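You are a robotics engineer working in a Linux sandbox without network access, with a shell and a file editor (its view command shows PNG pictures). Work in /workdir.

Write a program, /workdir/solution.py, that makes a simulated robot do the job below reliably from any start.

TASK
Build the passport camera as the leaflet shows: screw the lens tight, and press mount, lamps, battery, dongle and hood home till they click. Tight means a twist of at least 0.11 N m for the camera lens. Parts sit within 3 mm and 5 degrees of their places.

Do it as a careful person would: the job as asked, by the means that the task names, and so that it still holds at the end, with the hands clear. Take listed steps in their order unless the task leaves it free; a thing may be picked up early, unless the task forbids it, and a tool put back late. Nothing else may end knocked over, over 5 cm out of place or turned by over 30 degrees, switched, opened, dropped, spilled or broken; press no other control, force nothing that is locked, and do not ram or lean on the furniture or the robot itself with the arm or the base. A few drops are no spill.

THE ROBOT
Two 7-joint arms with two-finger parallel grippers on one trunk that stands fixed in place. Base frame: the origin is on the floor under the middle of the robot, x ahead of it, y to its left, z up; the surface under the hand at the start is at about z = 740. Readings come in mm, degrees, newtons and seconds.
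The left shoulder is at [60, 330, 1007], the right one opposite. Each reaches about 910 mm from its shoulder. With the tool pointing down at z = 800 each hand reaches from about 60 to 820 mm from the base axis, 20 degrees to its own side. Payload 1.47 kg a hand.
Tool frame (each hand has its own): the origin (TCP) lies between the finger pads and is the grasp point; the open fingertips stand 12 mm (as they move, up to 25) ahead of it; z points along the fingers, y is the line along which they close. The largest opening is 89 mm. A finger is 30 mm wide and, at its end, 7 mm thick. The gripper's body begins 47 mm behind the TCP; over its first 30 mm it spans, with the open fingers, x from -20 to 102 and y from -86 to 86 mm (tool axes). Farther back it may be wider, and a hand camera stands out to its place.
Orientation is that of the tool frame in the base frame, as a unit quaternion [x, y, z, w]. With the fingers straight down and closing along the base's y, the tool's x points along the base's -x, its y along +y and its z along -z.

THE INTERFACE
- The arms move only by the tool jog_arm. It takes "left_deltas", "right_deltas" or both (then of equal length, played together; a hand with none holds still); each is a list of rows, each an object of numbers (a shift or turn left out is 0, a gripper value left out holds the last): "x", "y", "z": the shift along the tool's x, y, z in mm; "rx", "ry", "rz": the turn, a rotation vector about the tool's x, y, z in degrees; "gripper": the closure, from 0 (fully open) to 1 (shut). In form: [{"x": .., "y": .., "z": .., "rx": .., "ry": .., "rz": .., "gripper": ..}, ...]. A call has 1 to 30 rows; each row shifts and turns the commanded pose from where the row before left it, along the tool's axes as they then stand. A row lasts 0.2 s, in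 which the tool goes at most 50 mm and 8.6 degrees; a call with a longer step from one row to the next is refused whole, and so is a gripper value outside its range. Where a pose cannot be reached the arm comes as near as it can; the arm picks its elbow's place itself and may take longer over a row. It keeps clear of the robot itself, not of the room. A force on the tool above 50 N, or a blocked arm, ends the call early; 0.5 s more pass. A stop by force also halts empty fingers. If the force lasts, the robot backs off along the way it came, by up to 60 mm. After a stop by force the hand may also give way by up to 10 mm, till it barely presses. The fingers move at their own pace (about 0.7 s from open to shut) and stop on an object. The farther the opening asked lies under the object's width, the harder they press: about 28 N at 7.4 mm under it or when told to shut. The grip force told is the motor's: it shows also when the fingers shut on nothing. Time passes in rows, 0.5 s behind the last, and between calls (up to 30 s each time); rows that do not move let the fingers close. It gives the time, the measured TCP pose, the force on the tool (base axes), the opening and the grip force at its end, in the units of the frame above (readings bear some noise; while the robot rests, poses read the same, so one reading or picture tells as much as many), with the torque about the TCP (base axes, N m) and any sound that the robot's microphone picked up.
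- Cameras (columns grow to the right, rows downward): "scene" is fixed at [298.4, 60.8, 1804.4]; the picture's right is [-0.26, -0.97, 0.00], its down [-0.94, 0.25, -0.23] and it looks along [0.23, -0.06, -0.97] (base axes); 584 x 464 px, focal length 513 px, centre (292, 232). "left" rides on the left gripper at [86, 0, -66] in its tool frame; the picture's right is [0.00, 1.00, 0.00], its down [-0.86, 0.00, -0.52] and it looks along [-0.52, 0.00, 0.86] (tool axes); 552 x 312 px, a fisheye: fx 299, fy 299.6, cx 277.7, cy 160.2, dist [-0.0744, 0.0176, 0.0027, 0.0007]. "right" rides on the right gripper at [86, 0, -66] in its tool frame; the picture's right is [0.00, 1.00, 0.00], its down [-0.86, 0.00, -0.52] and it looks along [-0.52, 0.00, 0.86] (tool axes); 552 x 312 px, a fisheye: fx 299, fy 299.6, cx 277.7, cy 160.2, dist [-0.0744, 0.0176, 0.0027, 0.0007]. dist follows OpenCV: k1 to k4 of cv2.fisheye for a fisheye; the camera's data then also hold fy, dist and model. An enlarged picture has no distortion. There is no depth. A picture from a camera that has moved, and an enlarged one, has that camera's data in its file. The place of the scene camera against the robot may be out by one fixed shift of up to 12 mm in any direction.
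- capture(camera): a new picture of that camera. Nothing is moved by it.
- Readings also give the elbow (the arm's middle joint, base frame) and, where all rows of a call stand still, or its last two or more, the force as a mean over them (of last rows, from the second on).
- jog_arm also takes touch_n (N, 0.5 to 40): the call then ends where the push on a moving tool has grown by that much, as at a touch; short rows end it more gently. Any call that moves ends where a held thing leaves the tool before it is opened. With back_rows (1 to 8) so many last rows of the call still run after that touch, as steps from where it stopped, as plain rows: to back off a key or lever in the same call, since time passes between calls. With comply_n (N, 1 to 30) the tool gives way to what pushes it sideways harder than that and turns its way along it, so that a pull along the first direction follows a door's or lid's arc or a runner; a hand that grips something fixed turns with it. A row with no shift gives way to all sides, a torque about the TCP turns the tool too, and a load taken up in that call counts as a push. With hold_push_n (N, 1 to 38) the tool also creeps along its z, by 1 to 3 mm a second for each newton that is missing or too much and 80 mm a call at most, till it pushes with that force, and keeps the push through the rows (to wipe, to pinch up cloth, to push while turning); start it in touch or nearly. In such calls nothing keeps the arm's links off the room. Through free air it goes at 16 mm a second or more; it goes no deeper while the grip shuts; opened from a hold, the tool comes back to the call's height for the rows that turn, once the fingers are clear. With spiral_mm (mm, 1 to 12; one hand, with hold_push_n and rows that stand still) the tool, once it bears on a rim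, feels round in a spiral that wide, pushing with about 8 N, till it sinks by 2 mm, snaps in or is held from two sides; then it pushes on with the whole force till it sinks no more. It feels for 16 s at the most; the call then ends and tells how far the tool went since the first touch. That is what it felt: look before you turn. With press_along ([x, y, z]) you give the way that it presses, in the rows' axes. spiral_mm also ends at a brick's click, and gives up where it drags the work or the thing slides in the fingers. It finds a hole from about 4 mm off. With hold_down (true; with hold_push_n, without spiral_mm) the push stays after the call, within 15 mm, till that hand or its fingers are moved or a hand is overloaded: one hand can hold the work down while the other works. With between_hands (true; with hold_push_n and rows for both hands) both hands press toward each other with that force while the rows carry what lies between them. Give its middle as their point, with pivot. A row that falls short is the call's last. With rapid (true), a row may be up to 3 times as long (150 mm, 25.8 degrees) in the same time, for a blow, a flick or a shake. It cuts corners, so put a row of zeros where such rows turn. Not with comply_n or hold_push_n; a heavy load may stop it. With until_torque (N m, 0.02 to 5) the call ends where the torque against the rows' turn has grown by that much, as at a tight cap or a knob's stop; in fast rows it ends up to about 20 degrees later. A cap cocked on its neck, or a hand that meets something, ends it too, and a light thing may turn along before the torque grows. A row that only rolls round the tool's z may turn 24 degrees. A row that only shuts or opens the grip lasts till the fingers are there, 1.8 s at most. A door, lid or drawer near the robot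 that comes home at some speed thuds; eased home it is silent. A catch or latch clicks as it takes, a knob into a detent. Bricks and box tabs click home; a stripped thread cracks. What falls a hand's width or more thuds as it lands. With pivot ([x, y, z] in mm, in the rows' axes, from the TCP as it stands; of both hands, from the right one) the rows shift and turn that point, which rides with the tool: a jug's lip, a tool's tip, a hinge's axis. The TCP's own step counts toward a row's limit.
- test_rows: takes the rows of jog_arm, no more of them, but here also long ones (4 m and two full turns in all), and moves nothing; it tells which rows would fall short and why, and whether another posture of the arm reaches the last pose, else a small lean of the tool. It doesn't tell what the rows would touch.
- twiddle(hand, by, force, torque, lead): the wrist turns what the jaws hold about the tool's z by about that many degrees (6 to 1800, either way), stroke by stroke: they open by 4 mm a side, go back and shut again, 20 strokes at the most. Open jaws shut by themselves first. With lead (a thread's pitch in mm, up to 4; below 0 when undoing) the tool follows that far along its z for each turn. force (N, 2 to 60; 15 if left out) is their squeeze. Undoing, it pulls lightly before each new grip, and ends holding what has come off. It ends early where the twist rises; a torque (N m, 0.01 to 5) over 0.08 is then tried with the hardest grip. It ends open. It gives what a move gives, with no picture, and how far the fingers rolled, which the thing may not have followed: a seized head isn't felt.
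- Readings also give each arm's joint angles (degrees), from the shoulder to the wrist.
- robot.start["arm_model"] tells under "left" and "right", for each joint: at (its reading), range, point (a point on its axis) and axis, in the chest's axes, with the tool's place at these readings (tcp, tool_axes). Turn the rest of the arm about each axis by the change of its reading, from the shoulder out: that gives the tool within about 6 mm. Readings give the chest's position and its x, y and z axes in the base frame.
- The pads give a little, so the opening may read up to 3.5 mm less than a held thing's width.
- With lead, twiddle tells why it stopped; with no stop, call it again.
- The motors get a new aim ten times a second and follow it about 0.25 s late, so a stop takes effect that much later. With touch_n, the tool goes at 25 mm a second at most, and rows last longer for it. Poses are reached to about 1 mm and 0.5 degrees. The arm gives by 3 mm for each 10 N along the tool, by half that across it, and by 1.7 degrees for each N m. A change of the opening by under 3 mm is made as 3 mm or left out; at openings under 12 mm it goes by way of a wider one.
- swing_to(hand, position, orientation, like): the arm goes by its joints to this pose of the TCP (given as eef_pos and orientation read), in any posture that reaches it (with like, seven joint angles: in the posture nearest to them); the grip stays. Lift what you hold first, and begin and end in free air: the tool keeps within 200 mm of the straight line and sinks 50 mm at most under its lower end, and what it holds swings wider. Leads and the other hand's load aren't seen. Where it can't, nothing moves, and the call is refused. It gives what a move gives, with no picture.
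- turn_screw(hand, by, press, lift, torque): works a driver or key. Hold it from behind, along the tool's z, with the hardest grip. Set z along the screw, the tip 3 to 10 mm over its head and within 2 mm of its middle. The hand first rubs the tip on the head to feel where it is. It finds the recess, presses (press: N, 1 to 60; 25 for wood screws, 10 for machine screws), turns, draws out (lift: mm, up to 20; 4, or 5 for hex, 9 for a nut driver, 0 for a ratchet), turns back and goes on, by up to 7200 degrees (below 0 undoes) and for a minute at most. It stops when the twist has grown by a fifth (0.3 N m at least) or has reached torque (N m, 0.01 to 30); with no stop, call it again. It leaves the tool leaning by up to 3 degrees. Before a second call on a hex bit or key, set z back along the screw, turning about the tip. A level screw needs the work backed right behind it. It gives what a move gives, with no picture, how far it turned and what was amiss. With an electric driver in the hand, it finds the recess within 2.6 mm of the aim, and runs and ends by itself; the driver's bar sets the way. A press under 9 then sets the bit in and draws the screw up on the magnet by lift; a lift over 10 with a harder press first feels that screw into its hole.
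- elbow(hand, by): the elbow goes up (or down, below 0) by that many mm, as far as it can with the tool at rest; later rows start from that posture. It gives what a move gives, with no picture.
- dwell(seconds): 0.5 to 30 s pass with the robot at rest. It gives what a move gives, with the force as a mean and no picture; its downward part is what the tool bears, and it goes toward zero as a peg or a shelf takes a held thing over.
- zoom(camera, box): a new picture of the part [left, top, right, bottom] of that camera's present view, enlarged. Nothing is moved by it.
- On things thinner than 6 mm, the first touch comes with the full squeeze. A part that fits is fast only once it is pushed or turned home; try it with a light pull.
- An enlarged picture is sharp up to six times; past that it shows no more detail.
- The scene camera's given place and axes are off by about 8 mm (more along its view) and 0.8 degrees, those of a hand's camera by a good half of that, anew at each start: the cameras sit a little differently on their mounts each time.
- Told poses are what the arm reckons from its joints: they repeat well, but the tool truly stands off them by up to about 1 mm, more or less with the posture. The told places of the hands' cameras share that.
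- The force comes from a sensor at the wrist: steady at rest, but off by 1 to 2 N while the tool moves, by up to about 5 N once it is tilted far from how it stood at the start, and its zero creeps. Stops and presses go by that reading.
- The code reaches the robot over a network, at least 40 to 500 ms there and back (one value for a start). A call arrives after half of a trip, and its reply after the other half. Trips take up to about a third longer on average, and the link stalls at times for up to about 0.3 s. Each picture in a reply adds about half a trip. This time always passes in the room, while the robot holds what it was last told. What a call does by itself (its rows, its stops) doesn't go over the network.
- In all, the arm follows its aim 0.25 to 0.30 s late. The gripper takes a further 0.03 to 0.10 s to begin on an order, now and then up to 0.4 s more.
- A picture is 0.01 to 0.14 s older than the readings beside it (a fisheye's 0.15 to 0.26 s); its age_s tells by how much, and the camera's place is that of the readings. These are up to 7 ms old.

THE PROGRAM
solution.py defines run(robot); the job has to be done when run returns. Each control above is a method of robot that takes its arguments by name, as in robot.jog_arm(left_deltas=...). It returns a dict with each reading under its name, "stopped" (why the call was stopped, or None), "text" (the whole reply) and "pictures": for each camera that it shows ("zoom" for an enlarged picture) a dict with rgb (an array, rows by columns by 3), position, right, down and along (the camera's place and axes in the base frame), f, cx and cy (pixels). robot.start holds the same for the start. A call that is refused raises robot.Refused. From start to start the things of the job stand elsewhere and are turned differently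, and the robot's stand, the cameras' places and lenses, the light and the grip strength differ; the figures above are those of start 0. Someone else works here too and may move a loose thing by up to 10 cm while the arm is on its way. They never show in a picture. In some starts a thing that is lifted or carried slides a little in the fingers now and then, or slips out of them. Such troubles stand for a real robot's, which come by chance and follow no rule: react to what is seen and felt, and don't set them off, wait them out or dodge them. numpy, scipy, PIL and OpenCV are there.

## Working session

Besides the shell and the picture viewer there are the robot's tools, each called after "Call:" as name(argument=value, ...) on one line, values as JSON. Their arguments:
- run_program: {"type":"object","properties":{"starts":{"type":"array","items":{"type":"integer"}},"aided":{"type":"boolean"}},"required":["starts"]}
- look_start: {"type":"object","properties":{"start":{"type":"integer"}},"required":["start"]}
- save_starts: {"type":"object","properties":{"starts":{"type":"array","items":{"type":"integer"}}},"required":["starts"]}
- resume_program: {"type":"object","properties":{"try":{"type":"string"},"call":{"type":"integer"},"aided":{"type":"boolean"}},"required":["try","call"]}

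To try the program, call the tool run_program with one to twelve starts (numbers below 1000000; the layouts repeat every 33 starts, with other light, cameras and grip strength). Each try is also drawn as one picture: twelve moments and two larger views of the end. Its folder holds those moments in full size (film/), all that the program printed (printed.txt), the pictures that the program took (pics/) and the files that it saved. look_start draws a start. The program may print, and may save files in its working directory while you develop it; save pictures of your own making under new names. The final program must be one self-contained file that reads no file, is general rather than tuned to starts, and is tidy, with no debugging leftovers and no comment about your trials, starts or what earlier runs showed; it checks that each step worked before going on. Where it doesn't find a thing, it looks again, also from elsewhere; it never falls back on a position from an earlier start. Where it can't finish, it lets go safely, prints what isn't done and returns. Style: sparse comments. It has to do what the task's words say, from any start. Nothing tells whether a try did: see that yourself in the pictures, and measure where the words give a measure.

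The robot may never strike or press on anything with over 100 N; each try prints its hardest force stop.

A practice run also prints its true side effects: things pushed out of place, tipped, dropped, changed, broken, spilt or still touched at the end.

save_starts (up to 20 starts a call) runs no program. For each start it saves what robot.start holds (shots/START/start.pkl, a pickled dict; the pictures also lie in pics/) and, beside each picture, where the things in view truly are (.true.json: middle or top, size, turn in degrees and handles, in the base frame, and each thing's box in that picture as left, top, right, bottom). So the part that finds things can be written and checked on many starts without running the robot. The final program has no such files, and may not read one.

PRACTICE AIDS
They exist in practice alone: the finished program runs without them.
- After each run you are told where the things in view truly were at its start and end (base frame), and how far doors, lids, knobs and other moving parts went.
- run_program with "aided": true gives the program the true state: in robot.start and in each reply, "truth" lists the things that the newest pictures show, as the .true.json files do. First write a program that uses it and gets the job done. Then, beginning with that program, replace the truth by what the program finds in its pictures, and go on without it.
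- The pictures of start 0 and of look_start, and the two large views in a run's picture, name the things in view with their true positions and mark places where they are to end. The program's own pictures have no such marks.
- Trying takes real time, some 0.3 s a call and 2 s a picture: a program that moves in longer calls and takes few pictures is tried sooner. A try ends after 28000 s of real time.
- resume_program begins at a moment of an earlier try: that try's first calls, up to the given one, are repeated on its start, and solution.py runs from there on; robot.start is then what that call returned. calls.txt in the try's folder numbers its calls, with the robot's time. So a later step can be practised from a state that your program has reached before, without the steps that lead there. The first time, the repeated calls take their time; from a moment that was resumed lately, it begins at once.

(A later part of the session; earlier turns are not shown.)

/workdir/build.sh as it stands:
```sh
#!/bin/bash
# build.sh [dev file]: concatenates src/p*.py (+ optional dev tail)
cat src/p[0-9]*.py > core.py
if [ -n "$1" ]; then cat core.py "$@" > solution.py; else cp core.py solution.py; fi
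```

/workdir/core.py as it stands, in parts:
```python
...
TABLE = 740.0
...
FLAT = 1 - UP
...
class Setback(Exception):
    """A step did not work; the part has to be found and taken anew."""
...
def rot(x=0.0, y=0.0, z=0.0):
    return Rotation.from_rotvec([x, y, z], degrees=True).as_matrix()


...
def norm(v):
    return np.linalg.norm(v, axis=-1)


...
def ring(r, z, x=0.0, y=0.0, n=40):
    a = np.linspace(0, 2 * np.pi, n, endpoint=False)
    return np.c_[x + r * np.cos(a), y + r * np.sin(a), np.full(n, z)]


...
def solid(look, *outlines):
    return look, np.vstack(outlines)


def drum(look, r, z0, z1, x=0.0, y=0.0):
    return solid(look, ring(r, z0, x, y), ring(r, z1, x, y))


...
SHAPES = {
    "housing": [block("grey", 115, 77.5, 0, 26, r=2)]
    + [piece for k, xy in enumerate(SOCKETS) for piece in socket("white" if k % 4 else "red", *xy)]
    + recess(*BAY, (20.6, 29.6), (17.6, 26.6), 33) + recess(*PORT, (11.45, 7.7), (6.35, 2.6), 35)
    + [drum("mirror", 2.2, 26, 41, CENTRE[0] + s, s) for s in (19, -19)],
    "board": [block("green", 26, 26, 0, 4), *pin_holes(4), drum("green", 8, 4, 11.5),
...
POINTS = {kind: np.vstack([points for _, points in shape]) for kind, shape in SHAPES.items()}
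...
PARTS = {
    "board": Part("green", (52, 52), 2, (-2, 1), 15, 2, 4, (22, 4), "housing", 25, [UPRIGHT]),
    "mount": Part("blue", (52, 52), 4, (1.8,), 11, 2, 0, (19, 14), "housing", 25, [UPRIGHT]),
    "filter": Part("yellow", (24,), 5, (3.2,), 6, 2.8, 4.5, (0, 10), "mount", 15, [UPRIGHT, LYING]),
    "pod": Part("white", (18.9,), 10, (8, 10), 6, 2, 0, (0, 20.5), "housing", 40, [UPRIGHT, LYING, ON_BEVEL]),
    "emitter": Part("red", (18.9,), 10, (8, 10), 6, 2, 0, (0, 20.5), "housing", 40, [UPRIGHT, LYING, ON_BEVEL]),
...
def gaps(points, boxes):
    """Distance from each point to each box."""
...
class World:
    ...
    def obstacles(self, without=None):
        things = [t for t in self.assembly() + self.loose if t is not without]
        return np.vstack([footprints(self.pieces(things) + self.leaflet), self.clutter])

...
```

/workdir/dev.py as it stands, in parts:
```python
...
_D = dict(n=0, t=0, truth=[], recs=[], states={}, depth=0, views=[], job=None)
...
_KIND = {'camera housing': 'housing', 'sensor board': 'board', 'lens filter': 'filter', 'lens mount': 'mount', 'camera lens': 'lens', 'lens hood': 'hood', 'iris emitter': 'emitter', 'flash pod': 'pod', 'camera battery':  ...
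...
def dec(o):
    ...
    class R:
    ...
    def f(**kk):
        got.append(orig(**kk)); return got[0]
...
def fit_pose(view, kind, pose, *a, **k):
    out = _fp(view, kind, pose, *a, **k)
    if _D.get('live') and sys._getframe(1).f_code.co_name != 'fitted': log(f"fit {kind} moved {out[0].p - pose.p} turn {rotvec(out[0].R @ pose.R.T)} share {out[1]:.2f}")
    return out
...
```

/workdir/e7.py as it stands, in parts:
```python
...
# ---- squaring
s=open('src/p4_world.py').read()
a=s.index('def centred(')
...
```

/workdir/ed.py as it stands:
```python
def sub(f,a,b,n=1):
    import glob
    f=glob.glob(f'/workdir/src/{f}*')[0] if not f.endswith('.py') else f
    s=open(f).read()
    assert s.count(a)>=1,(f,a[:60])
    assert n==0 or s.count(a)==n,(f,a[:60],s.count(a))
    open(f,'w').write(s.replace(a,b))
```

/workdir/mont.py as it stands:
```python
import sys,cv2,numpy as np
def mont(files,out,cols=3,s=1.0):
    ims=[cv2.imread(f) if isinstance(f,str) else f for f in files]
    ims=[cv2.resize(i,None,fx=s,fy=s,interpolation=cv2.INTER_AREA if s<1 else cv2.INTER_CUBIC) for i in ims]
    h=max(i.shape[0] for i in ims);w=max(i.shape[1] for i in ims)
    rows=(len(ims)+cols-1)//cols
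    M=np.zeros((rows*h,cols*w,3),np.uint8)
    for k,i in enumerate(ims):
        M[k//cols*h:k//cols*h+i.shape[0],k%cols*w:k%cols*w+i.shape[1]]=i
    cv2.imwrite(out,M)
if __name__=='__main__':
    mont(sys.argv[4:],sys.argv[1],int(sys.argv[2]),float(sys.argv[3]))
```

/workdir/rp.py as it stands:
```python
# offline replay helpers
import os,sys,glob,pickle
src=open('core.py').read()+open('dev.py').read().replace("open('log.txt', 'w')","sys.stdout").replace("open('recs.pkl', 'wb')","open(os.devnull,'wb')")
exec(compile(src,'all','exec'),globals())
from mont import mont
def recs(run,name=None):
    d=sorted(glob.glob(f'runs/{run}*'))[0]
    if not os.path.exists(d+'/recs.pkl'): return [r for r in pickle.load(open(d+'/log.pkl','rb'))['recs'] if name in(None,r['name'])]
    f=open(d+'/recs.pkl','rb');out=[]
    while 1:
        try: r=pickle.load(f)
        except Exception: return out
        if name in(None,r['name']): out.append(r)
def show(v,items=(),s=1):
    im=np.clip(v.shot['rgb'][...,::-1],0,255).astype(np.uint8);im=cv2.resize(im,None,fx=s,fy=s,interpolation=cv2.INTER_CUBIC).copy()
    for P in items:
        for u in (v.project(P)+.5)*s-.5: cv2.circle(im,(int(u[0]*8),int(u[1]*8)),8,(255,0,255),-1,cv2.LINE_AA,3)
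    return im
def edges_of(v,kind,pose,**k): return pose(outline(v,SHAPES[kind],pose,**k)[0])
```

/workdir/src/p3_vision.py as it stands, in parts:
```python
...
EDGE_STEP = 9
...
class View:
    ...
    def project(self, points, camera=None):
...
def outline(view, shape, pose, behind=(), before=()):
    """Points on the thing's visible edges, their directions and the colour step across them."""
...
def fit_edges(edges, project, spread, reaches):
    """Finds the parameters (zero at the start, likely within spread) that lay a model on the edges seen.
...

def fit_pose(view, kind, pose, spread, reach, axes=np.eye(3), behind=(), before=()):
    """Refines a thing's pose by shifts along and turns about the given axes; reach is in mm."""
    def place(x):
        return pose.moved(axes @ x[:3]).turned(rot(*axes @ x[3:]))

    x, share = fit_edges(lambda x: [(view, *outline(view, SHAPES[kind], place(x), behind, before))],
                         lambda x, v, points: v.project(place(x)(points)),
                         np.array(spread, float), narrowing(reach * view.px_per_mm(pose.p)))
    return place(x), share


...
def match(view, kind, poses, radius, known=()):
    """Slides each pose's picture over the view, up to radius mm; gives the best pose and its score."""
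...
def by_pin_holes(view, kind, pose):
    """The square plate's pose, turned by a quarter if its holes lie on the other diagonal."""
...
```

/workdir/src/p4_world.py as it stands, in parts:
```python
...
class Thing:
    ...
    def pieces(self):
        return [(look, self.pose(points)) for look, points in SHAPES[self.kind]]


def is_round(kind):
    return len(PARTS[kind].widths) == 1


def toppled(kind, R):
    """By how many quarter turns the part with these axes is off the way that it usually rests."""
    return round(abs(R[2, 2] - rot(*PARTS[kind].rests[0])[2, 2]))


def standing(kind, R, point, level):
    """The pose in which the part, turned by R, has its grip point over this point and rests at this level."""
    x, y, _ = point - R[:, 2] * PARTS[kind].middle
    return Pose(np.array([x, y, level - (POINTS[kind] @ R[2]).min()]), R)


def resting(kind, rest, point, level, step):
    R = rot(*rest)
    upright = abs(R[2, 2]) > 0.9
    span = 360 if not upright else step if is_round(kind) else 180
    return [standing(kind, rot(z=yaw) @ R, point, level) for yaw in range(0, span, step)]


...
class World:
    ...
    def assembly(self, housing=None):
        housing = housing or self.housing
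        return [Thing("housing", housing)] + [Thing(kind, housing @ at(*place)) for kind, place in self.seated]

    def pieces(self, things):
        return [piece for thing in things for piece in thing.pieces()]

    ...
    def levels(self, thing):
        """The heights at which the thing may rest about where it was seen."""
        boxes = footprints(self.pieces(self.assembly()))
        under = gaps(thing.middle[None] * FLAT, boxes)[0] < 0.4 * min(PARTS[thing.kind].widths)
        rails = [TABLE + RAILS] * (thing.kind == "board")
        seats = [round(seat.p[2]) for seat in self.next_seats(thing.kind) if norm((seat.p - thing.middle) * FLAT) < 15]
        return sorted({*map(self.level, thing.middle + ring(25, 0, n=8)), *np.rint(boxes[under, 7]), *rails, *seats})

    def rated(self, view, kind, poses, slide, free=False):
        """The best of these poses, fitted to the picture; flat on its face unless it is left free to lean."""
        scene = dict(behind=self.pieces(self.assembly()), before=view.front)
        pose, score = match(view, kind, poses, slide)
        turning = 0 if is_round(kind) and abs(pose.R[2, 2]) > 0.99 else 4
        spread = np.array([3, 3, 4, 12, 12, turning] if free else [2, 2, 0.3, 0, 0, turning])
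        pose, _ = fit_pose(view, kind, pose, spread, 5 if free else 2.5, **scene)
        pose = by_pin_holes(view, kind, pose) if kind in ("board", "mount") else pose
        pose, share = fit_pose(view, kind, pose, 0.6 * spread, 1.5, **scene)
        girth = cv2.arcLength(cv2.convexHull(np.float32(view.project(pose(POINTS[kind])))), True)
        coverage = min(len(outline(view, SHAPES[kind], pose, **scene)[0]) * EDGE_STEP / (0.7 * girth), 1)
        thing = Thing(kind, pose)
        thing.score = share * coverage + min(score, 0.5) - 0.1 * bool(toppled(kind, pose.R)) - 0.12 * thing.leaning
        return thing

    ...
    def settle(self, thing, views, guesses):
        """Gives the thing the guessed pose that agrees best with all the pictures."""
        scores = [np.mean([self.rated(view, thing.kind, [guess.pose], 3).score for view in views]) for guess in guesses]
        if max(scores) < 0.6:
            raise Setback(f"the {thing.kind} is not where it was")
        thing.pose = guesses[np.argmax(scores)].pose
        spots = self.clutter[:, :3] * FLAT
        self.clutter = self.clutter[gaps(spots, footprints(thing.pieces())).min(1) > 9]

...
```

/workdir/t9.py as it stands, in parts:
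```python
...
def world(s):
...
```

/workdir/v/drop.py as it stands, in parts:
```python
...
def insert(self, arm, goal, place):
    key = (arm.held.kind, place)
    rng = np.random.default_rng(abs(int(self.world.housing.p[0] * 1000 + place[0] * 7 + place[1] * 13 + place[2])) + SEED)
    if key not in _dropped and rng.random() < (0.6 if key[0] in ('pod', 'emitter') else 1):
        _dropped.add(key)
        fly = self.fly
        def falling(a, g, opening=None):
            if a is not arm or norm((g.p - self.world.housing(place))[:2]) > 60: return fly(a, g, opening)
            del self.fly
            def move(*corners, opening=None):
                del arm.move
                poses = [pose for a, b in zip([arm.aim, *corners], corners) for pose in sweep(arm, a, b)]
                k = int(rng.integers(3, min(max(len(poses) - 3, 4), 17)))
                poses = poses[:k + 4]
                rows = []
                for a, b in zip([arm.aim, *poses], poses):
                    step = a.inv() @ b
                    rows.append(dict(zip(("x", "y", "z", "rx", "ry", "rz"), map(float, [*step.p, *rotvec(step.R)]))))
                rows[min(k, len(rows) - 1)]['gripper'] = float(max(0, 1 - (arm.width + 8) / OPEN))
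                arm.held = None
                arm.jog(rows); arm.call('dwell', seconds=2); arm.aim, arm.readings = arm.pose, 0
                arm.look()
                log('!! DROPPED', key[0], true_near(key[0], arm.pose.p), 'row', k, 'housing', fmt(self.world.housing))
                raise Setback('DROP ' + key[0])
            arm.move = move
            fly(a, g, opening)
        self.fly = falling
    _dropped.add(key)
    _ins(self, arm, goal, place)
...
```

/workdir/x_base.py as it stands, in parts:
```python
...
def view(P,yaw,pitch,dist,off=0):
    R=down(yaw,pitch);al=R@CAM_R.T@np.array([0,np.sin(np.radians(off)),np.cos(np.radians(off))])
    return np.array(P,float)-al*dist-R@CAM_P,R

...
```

View /workdir/pics/m.png

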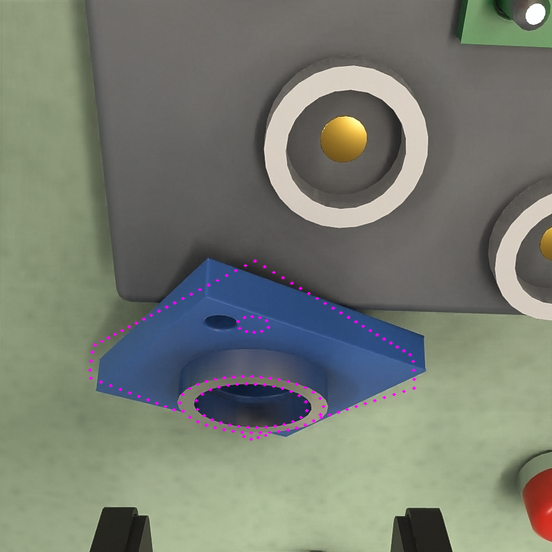

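```bash
cd /workdir && cat > e10.py <<'E'
from ed import sub
sub('p3','''axes=np.eye(3), behind=(), before=()):
    """Refines a thing's pose by shifts along and turns about the given axes; reach is in mm."""''','''axes=np.eye(3), behind=(), before=(), more_views=()):
    """Refines a thing's pose by shifts along and turns about the given axes; reach is in mm."""''')
sub('p3','''    x, share = fit_edges(lambda x: [(view, *outline(view, SHAPES[kind], place(x), behind, before))],''',
'''    scenes = [(view, before)] + [(other, other.front) for other in more_views]
    x, share = fit_edges(lambda x: [(v, *outline(v, SHAPES[kind], place(x), behind, cover)) for v, cover in scenes],''')
s=open('src/p4_world.py').read()
a=s.index('    def rated(self'); b=s.index('        spots = self.clutter[:, :3] * FLAT')
s=s[:a]+'''    def refined(self, views, kind, pose, free):
        """The pose fitted to the pictures, flat on its face unless it is free to lean; and the share of edges found."""
        scene = dict(behind=self.pieces(self.assembly()), before=views[0].front, more_views=views[1:])
        turning = 0 if is_round(kind) and abs(pose.R[2, 2]) > 0.99 else 6
        spread = np.array([3, 3, 4, 12, 12, turning] if free else [2, 2, 0.3, 0, 0, turning])
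        pose, _ = fit_pose(views[0], kind, pose, spread, 5 if free else 2.5, **scene)
        pose = by_pin_holes(views[0], kind, pose) if kind in ("board", "mount") else pose
        return fit_pose(views[0], kind, pose, 0.6 * spread, 1.5, **scene)

    def rated(self, view, kind, poses, slide, free=False):
        """The best of these poses in the picture, scored by its colours and edges."""
        pose, colours = match(view, kind, poses, slide)
        pose, share = self.refined([view], kind, pose, free)
        girth = cv2.arcLength(cv2.convexHull(np.float32(view.project(pose(POINTS[kind])))), True)
        coverage = min(len(outline(view, SHAPES[kind], pose, before=view.front)[0]) * EDGE_STEP / (0.7 * girth), 1)
        thing = Thing(kind, pose)
        thing.score = share * coverage + min(colours, 0.5) - 0.1 * bool(toppled(kind, pose.R)) - 0.12 * thing.leaning
        return thing

    def guesses(self, view, thing):
        """The ways in which the thing may lie, by one picture from close by; the best first."""
        kind, found = thing.kind, []
        for rest in PARTS[kind].rests:
            if not any(guess.plain for guess in found):
                for level in self.levels(thing):
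                    poses = resting(kind, rest, thing.middle, level, 6)
                    found += [self.rated(view, kind, poses[i:i + 4], 22) for i in range(0, len(poses), 4)]
        found = distinct(found)
        if not found[0].plain:
            tilts = [rot(*axis) for angle in (15, 35) for axis in ring(angle, 0, n=8)]
            seeds = [[t.pose] for t in found] + [[standing(kind, R @ t.pose.R, t.middle, t.bottom) for R in tilts] for t in found]
            found += [guess for guess in (self.rated(view, kind, poses, 22, True) for poses in seeds) if guess.leaning]
        return distinct(found)

    def settle(self, thing, views, guesses):
        """Gives the thing the guessed pose that agrees best with all the pictures."""
        poses = [self.refined(views, thing.kind, guess.pose, guess.leaning)[0] for guess in guesses]
        scores = [np.mean([self.rated(view, thing.kind, [pose], 3).score for view in views]) for pose in poses]
        if max(scores) < 0.6:
            raise Setback(f"the {thing.kind} is not where it was")
        thing.pose = poses[np.argmax(scores)]
'''+s[b:]
s=s.replace('''def standing(kind''','''def distinct(things, count=8):
    """The best scored of the things, one of each pose."""
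    kept = []
    for thing in sorted(things, key=lambda t: -t.score):
        axis = 2 * is_round(thing.kind)
        if all(norm(thing.middle - t.middle) + 20 * norm(thing.pose.R[:, axis:] - t.pose.R[:, axis:]).max() > 3 for t in kept):
            kept.append(thing)
    return kept[:count]


def standing(kind''')
open('src/p4_world.py','w').write(s)
sub('dev' if 0 else 'p4','PLACEHOLDER','',0) if 0 else None
E
python e10.py && sed -i "s/co_name != 'fitted'/co_name != 'refined'/" dev.py && ./build.sh dev.py && (python t22.py 022_start0 022_start12 019_start10 020_start17 > v/o1.txt & python t22.py 022_start13 022_start16 > v/o2.txt; wait); cat v/o1.txt v/o2.txt | grep -v "true 142"
```

```text
019_10 79 mount true 10  [1.13 t10 b-31 e2.7] [1.12 t10 b-32 e2.8] [0.86 t5 b-57 e1.7]
019_10 81 mount true 10  [1.28 t10 b-37 e3.0] [1.27 t10 b-36 e3.0] [0.95 t13 b-47 e3.8]
019_10 102 mount true 10  [1.13 t10 b-38 e1.2] [1.13 t10 b-38 e1.2] [0.85 t0 b42 e6.1]
019_10 122 mount true 10  [1.12 t10 b-37 e2.1] [1.12 t10 b-38 e2.1] [0.86 t0 b-58 e6.1]
019_10 124 mount true 10  [1.14 t10 b-33 e1.8] [1.14 t10 b-32 e1.7] [0.86 t10 b-87 e1.8]
019_10 126 mount true 10  [1.23 t10 b-37 e2.3] [1.23 t10 b-37 e2.3] [0.80 t16 b-47 e4.8]
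019_10 148 mount true 10  [1.12 t10 b-38 e2.2] [1.11 t10 b-38 e2.3] [0.86 t0 b-118 e6.0]
019_10 150 mount true 10  [1.14 t10 b-38 e2.1] [1.14 t10 b-38 e2.0] [0.84 t0 b-55 e6.2]
019_10 421 dongle true 90 PLAIN [1.50 t90 b-40 e8.2] [1.50 t90 b141 e0.6] [0.62 t90 b121 e1.7]
020_17 34 board true 0  [1.00 t0 b-176 e0.9] [0.96 t0 b166 e1.1] [0.79 t0 b-106 e11.0]
020_17 60 mount true 0  [0.90 t0 b57 e0.3] [0.48 t9 b-173 e8.1] [0.44 t0 b107 e0.5]
020_17 322 battery true 0  [1.13 t0 b128 e0.8] [0.82 t18 b87 e7.3] [0.77 t9 b55 e5.5]
020_17 385 lens true 0  [0.97 t0 b-140 e0.6] [0.78 t17 b50 e4.0] [0.72 t180 b157 e4.0]
020_17 396 lens true 0  [0.92 t0 b-154 e0.6] [0.69 t113 b-159 e16.0] [0.66 t180 b-49 e1.7]
020_17 455 hood true 0  [1.04 t0 b180 e0.8] [0.74 t15 b-125 e6.1] [0.72 t90 b-13 e16.9]
022_0 59 board true 0  [0.79 t0 b168 e0.8] [0.76 t0 b174 e0.8] [0.48 t37 b88 e16.7]
022_0 220 pod true 90  [1.38 t90 b-71 e1.1] [0.98 t105 b-77 e1.2] [0.86 t142 b-125 e3.5]
022_0 241 pod true 90  [1.40 t90 b-80 e0.8] [0.98 t58 b78 e2.5] [0.92 t79 b-74 e1.1]
022_0 318 pod true 90  [1.33 t90 b95 e1.3] [0.93 t90 b-87 e0.9] [0.90 t90 b83 e1.8]
022_0 341 pod true 90  [1.22 t90 b87 e1.7] [0.91 t90 b-92 e0.5] [0.78 t90 b-22 e3.3]
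022_0 368 pod true 90  [0.97 t0 b-28 e1.6] [0.90 t16 b-90 e2.8] [0.85 t108 b90 e2.6]
022_0 370 pod true 90  [1.05 t53 b-93 e4.6] [0.95 t100 b87 e0.9] [0.90 t57 b88 e3.2]
022_0 393 pod true 90  [1.11 t90 b81 e1.0] [0.92 t70 b-89 e4.3] [0.90 t90 b-97 e4.0]
022_0 415 pod true 90  [1.26 t90 b88 e1.5] [0.84 t57 b70 e2.6] [0.83 t90 b74 e0.9]
022_0 438 pod true 90  [1.22 t90 b87 e1.2] [0.95 t90 b-93 e0.6] [0.84 t61 b67 e2.1]
board 7 [0.79, 0.91, 1.16] 0.71 1.9
mount 17 [0.9, 1.12, 1.28] 0.47 1.5
filter 7 [1.23, 1.32, 1.42] 1.0 0.1
emitter 19 [0.69, 0.77, 1.35] 0.63 2.2
pod 39 [0.97, 1.18, 1.46] 0.77 3.4
battery 3 [1.13, 1.2, 1.49] 0.67 3.2
dongle 2 [1.5, 1.5, 1.5] 1.0 0.7
lens 3 [0.92, 0.93, 0.97] 0.33 2.3
hood 2 [1.04, 1.08, 1.25] 0.5 1.9
022_13 60 board true 10  [1.22 t10 b-73 e2.5] [1.22 t10 b-73 e2.5] [0.94 t0 b-165 e5.6]
022_13 82 board true 18  [1.12 t18 b111 e3.3] [0.86 t12 b95 e18.9] [0.79 t7 b91 e28.4]
022_13 84 board true 18  [1.19 t17 b109 e3.0] [0.81 t12 b106 e6.6] [0.79 t20 b62 e19.4]
022_13 86 board true 18  [1.10 t17 b110 e3.1] [0.83 t10 b104 e14.2] [0.79 t12 b100 e11.2]
022_13 109 board true 18  [1.10 t18 b102 e5.0] [0.73 t13 b103 e9.3] [0.66 t0 b48 e9.3]
022_13 132 board true 19  [1.12 t18 b171 e5.7] [1.12 t18 b171 e5.7] [0.80 t14 b177 e18.5]
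022_13 202 mount true 30  [0.82 t28 b-167 e10.5] [0.63 t28 b-166 e13.7] [0.60 t37 b-173 e5.1]
022_13 225 mount true 26  [1.24 t26 b-167 e4.1] [1.03 t26 b-167 e4.7] [0.41 t21 b-156 e14.1]
022_13 300 filter true 180  [0.87 t90 b-87 e498.0] [0.77 t90 b-174 e502.2] [0.75 t90 b95 e496.6]
022_13 322 filter true 180 PLAIN [1.41 t0 b16 e0.8]
022_13 403 pod true 0  [0.78 t90 b-76 e88.0] [0.74 t90 b-164 e82.6] [0.74 t90 b101 e78.5]
022_13 470 pod true 90  [0.97 t90 b100 e1.1] [0.92 t90 b6 e1.7] [0.91 t73 b-75 e3.6]
022_13 492 pod true 90  [1.33 t90 b95 e0.8] [0.90 t74 b87 e1.0] [0.80 t0 b-86 e1.8]
022_13 494 pod true 90  [1.30 t90 b94 e0.9] [0.96 t54 b-82 e3.2] [0.85 t54 b-91 e3.8]
022_13 517 pod true 90  [1.04 t95 b96 e0.5] [0.98 t84 b88 e0.4] [0.85 t58 b81 e4.1]
022_13 540 pod true 90  [1.26 t90 b93 e0.6] [0.94 t60 b-67 e3.7] [0.82 t0 b-164 e1.9]
022_13 542 pod true 90  [1.30 t90 b92 e1.4] [0.90 t53 b-84 e4.5] [0.90 t90 b-89 e5.9]
022_13 565 pod true 90  [1.33 t90 b92 e0.7] [0.87 t72 b83 e2.2] [0.83 t90 b-1 e1.5]
022_13 567 pod true 90  [1.33 t90 b91 e0.7] [0.90 t0 b-49 e1.9] [0.88 t54 b-85 e4.0]
022_13 589 pod true 90  [1.30 t90 b91 e0.7] [0.88 t90 b-89 e5.1] [0.86 t52 b87 e2.6]
022_16 81 board true 16  [1.07 t17 b-180 e3.4] [1.06 t17 b-180 e3.5] [0.78 t14 b-177 e9.0]
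022_16 83 board true 16  [1.13 t16 b179 e3.8] [1.12 t17 b179 e3.8] [0.88 t13 b-174 e9.0]
022_16 135 mount true 0  [0.35 t38 b-138 e53.0] [0.28 t35 b-88 e44.9] [0.21 t39 b172 e56.2]
022_16 138 mount true 0  [0.59 t9 b133 e5.5] [0.52 t8 b49 e5.5] [0.49 t9 b43 e6.3]
022_16 175 filter true 0  [0.82 t90 b127 e449.1] [0.76 t90 b121 e440.2] [0.69 t90 b48 e435.8]
022_16 221 filter true 0  [0.70 t90 b123 e382.2] [0.69 t90 b-148 e381.9] [0.67 t90 b-138 e381.8]
022_16 266 pod true 0  [1.38 t10 b-168 e2.1] [1.09 t65 b22 e2.6] [1.02 t0 b170 e0.7]
022_16 294 pod true 0  [1.10 t0 b-14 e0.9] [0.89 t90 b-29 e0.6] [0.88 t142 b4 e2.9]
022_16 427 emitter true 90  [0.85 t90 b140 e2.0] [0.66 t79 b124 e2.1] [0.59 t67 b145 e3.9]
022_16 450 emitter true 90  [0.76 t90 b144 e1.6] [0.46 t72 b150 e2.9] [0.38 t90 b119 e1.2]
022_16 472 emitter true 90  [0.77 t90 b145 e1.8] [0.55 t72 b149 e2.9] [0.53 t90 b117 e1.1]
board 13 [1.07, 1.1, 1.19] 0.38 2.6
mount 8 [0.35, 0.52, 1.28] 0.5 1.9
filter 7 [0.7, 0.77, 1.4] 0.57 1.2
pod 26 [0.78, 1.03, 1.32] 0.5 2.8
emitter 13 [0.71, 0.75, 0.77] 0.23 2.0
```

```bash
cd /workdir && cat > t28.py <<'E'
exec(open('rp.py').read())
_D['live']=False
P_=builtins.print
data=[]
for run in ('022_start0','022_start13','022_start16','020_start17','020_start15','020_start16'):
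    for r in recs(run,'examine'):
        th=dec(r['args'][1])
        if th.kind not in('pod','emitter'): continue
        job=dec(r['job']);view=dec(r['views'][0]);world=job.world
        tr=min([x for x in r['truth_after'] if _KIND.get(x['name'])==th.kind],key=lambda x:norm(x['centre']-th.middle))
        if tr['tilt'] not in(0,90) or norm(tr['centre']-th.middle)>20 or tr['centre'][2]>760: continue
        ps=resting(th.kind,(tr['tilt'],0),np.array(tr['centre']),TABLE,6)
        g=max([world.rated(view,th.kind,ps[i:i+3],8) for i in range(0,len(ps),3)],key=lambda t:t.score)
        data.append((view,g,tr['tilt']))
P_(len(data))
def ev(b,prof,r=9.5):
    for k,c in(('pod','white'),('emitter','red')):
        SHAPES[k]=[solid("steel", ring(8.5, 0)), drum("mirror", 9.45, 0.9, b), solid(c, ring(r, b), *[ring(a,z) for a,z in prof])]
    s=np.array([(fit_pose(v,g.kind,g.pose,[1,1,.3,0,0,3*(t>0)],1,before=v.front)[1],t) for v,g,t in data])
    return [round(f(s[s[:,1]==t,0]),3) for t in(0,90) for f in (np.mean,np.min)]
old=[(9.5*np.cos(a),15.3+5.2*np.sin(a)) for a in np.radians(np.arange(0,90,14))]
for b in(6.1,6.5,6.9):
    P_(b,'old',*ev(b,old))
    for z0,z1,z2,z3 in((16.5,18.8,20.2,20.6),(16,18.3,19.7,20.1),(16,18.5,20,20.5),(15.6,18,19.6,20)):
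        P_(b,z0,z1,z2,z3,'|',*ev(b,[(9.5,z0),(7.5,z1),(3.9,z2),(0.5,z3)]))
E
python t28.py
```

```text
74
6.1 old 0.92 0.5 0.89 0.714
6.1 16.5 18.8 20.2 20.6 | 0.908 0.583 0.822 0.698
6.1 16 18.3 19.7 20.1 | 0.963 0.532 0.88 0.704
6.1 16 18.5 20 20.5 | 0.963 0.532 0.903 0.704
6.1 15.6 18 19.6 20 | 0.802 0.5 0.715 0.561
6.5 old 0.804 0.521 0.869 0.714
6.5 16.5 18.8 20.2 20.6 | 0.941 0.617 0.909 0.741
6.5 16 18.3 19.7 20.1 | 0.857 0.543 0.737 0.651
6.5 16 18.5 20 20.5 | 0.857 0.543 0.746 0.659
6.5 15.6 18 19.6 20 | 0.742 0.543 0.715 0.571
6.9 old 0.747 0.5 0.737 0.659
6.9 16.5 18.8 20.2 20.6 | 0.938 0.574 0.734 0.659
6.9 16 18.3 19.7 20.1 | 0.779 0.565 0.74 0.659
6.9 16 18.5 20 20.5 | 0.779 0.565 0.74 0.651
6.9 15.6 18 19.6 20 | 0.696 0.574 0.725 0.581
```

```bash
cd /workdir && cat > e11.py <<'E'
from ed import sub
sub('p2','''    dome = [ring(9.5 * np.cos(a), 15.3 + 5.2 * np.sin(a)) for a in np.radians(np.arange(0, 90, 14))]
''','''    body = [ring(r, z) for r, z in ((9.5, 6.1), (9.5, 16), (7.5, 18.5), (3.9, 20), (0.5, 20.5))]
''')
sub('p2','solid(colour, ring(9.5, 6.1), *dome)','solid(colour, *body)')
sub('p4','min(colours, 0.5)','colours / 2')
sub('p4','self.score > 1.15','self.score > 1.1')
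sub('p4','max(scores) < 0.6','max(scores) < 0.55')
sub('p4','''        if not found[0].plain:
            tilts''','''        props = gaps(found[0].pose(POINTS[kind][::4]) * FLAT, self.obstacles(thing))
        if not found[0].plain and props.min() < 22:
            tilts''')
E
python e11.py && sed -i 's/(0.6 if key\[0\]/(0.75 if key[0]/' v/drop.py && ./build.sh dev.py && (python t22.py 019_start10 019_start8 019_start4 020_start17 020_start15 > v/o1.txt & python t22.py 022_start0 022_start16 020_start14 020_start19 > v/o2.txt; wait); cat v/o1.txt v/o2.txt | grep -v "true 142\|true 10 "; ./build.sh dev.py v/drop.py
```

```text
019_4 34 board true 0  [0.99 t0 b-94 e0.9] [0.98 t0 b-98 e0.9] [0.65 t5 b-3 e11.5]
019_4 334 lens true 0  [0.98 t0 b-172 e0.9] [0.70 t115 b169 e13.4] [0.54 t117 b155 e12.6]
019_4 399 hood true 0  [1.04 t0 b163 e1.1] [0.58 t17 b107 e6.7] [0.53 t90 b-24 e16.5]
019_8 34 board true 0  [0.92 t0 b-179 e2.3] [0.91 t0 b-172 e2.3] [0.62 t9 b80 e4.4]
019_8 56 mount true 0  [1.02 t0 b160 e2.1] [0.38 t0 b19 e2.2] [0.37 t0 b-168 e2.1]
019_8 248 pod true 0  [1.05 t0 b-116 e1.0] [0.48 t90 b168 e1.3] [0.44 t70 b68 e3.6]
019_8 338 dongle true 90 PLAIN [1.35 t90 b-166 e2.9] [1.24 t90 b14 e8.3] [0.47 t90 b104 e19.2]
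020_15 35 board true 0  [0.86 t0 b9 e1.0] [0.69 t6 b103 e3.8] [0.65 t0 b-87 e2.2]
020_17 34 board true 0  [0.77 t0 b-176 e0.9] [0.74 t0 b166 e1.1] [0.56 t0 b-106 e11.0]
020_17 36 board true 0  [1.09 t0 b-102 e1.2] [1.07 t0 b-108 e1.2] [0.78 t5 b90 e9.4]
020_17 60 mount true 0  [0.66 t0 b57 e0.3] [0.35 t9 b-173 e8.1] [0.34 t0 b107 e0.5]
020_17 322 battery true 0  [1.00 t0 b-171 e1.0] [0.57 t18 b87 e7.3] [0.53 t10 b-115 e6.0]
020_17 385 lens true 0  [0.80 t0 b-140 e0.6] [0.54 t17 b50 e4.0] [0.49 t180 b157 e4.0]
020_17 396 lens true 0  [0.73 t0 b-154 e0.6] [0.47 t113 b-159 e16.0] [0.45 t180 b-49 e1.7]
020_17 455 hood true 0  [0.94 t0 b180 e0.8] [0.57 t90 b-13 e16.9] [0.55 t90 b16 e17.0]
board 6 [0.77, 0.82, 0.96] 0.17 1.9
mount 15 [0.66, 0.95, 1.03] 0.33 1.3
filter 7 [1.12, 1.19, 1.29] 1.0 0.1
emitter 19 [1.17, 1.23, 1.43] 1.0 0.1
pod 49 [1.05, 1.25, 1.45] 0.98 1.9
battery 7 [1.0, 1.07, 1.4] 0.86 3.1
dongle 5 [1.35, 1.38, 1.43] 1.0 0.7
lens 6 [0.73, 0.77, 1.06] 0.5 2.2
hood 6 [0.94, 0.99, 1.27] 0.67 1.9
020_19 34 board true 0  [0.94 t0 b175 e0.7] [0.88 t0 b178 e0.7] [0.69 t6 b-35 e10.3]
020_19 58 mount true 0  [1.09 t0 b139 e0.7] [1.07 t0 b137 e0.7] [0.47 t8 b145 e8.7]
022_0 34 board true 0  [0.91 t0 b-171 e0.8] [0.88 t0 b-163 e0.8] [0.59 t5 b-21 e9.7]
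022_0 59 board true 0  [0.73 t0 b168 e0.8] [0.72 t0 b174 e0.8] [0.33 t37 b88 e16.7]
022_0 220 pod true 90  [1.33 t90 b-71 e1.1] [0.71 t53 b-47 e2.0] [0.70 t32 b49 e2.2]
022_0 241 pod true 90  [1.29 t90 b-79 e0.7] [0.81 t74 b-71 e1.4] [0.69 t90 b100 e0.6]
022_0 318 pod true 90  [1.21 t90 b94 e1.3] [0.80 t90 b86 e1.8] [0.78 t55 b69 e2.1]
022_0 341 pod true 90  [1.14 t90 b87 e1.7] [0.77 t90 b-93 e0.5] [0.65 t142 b162 e3.4]
022_0 368 pod true 90  [0.88 t0 b-114 e1.6] [0.81 t108 b90 e2.5] [0.79 t90 b86 e1.9]
022_0 370 pod true 90  [0.91 t90 b86 e0.5] [0.90 t99 b86 e0.8] [0.82 t0 b117 e1.4]
022_0 393 pod true 90  [1.04 t85 b81 e1.4] [0.79 t70 b-88 e4.3] [0.79 t58 b73 e4.5]
022_0 415 pod true 90  [1.18 t90 b88 e1.5] [0.73 t90 b-0 e1.8] [0.71 t34 b-47 e3.1]
022_0 438 pod true 90  [1.19 t90 b87 e1.2] [0.84 t90 b-93 e0.5] [0.80 t90 b74 e1.5]
022_16 81 board true 16  [0.94 t17 b-180 e3.5] [0.93 t17 b-180 e3.4] [0.64 t14 b-177 e9.0]
022_16 83 board true 16  [0.92 t17 b179 e3.8] [0.91 t16 b179 e3.8] [0.66 t13 b-174 e9.0]
022_16 135 mount true 0  [0.28 t38 b-138 e53.0] [0.21 t35 b-88 e44.9] [0.15 t39 b172 e56.2]
022_16 138 mount true 0  [0.41 t8 b49 e5.5] [0.41 t9 b133 e5.5] [0.35 t9 b43 e6.3]
022_16 175 filter true 0  [0.60 t90 b127 e449.1] [0.54 t90 b121 e440.2] [0.50 t90 b48 e435.8]
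022_16 221 filter true 0  [0.50 t90 b-148 e381.9] [0.47 t90 b-138 e381.8] [0.47 t90 b123 e382.2]
022_16 266 pod true 0  [1.04 t54 b25 e2.5] [1.01 t0 b-99 e1.1] [0.87 t90 b23 e3.4]
022_16 294 pod true 0  [1.09 t0 b-94 e0.9] [0.98 t8 b167 e2.5] [0.81 t54 b-33 e3.1]
022_16 427 emitter true 90  [0.68 t90 b140 e2.1] [0.49 t77 b141 e2.2] [0.47 t80 b121 e2.4]
022_16 450 emitter true 90  [0.57 t90 b142 e1.7] [0.32 t0 b-45 e0.6] [0.30 t71 b149 e2.2]
022_16 472 emitter true 90  [0.63 t90 b146 e1.8] [0.38 t81 b123 e1.8] [0.38 t90 b119 e1.1]
board 8 [0.73, 0.86, 0.94] 0.38 2.7
mount 10 [0.28, 0.4, 1.27] 0.7 1.7
filter 8 [0.5, 0.57, 1.33] 0.75 1.2
emitter 21 [0.57, 0.64, 1.24] 0.52 2.2
pod 42 [0.88, 1.1, 1.45] 0.74 2.9
battery 2 [1.31, 1.32, 1.33] 1.0 0.4
dongle 4 [1.37, 1.38, 1.43] 1.0 0.6
lens 2 [1.11, 1.12, 1.13] 1.0 0.1
hood 2 [1.34, 1.35, 1.37] 1.0 0.1
```

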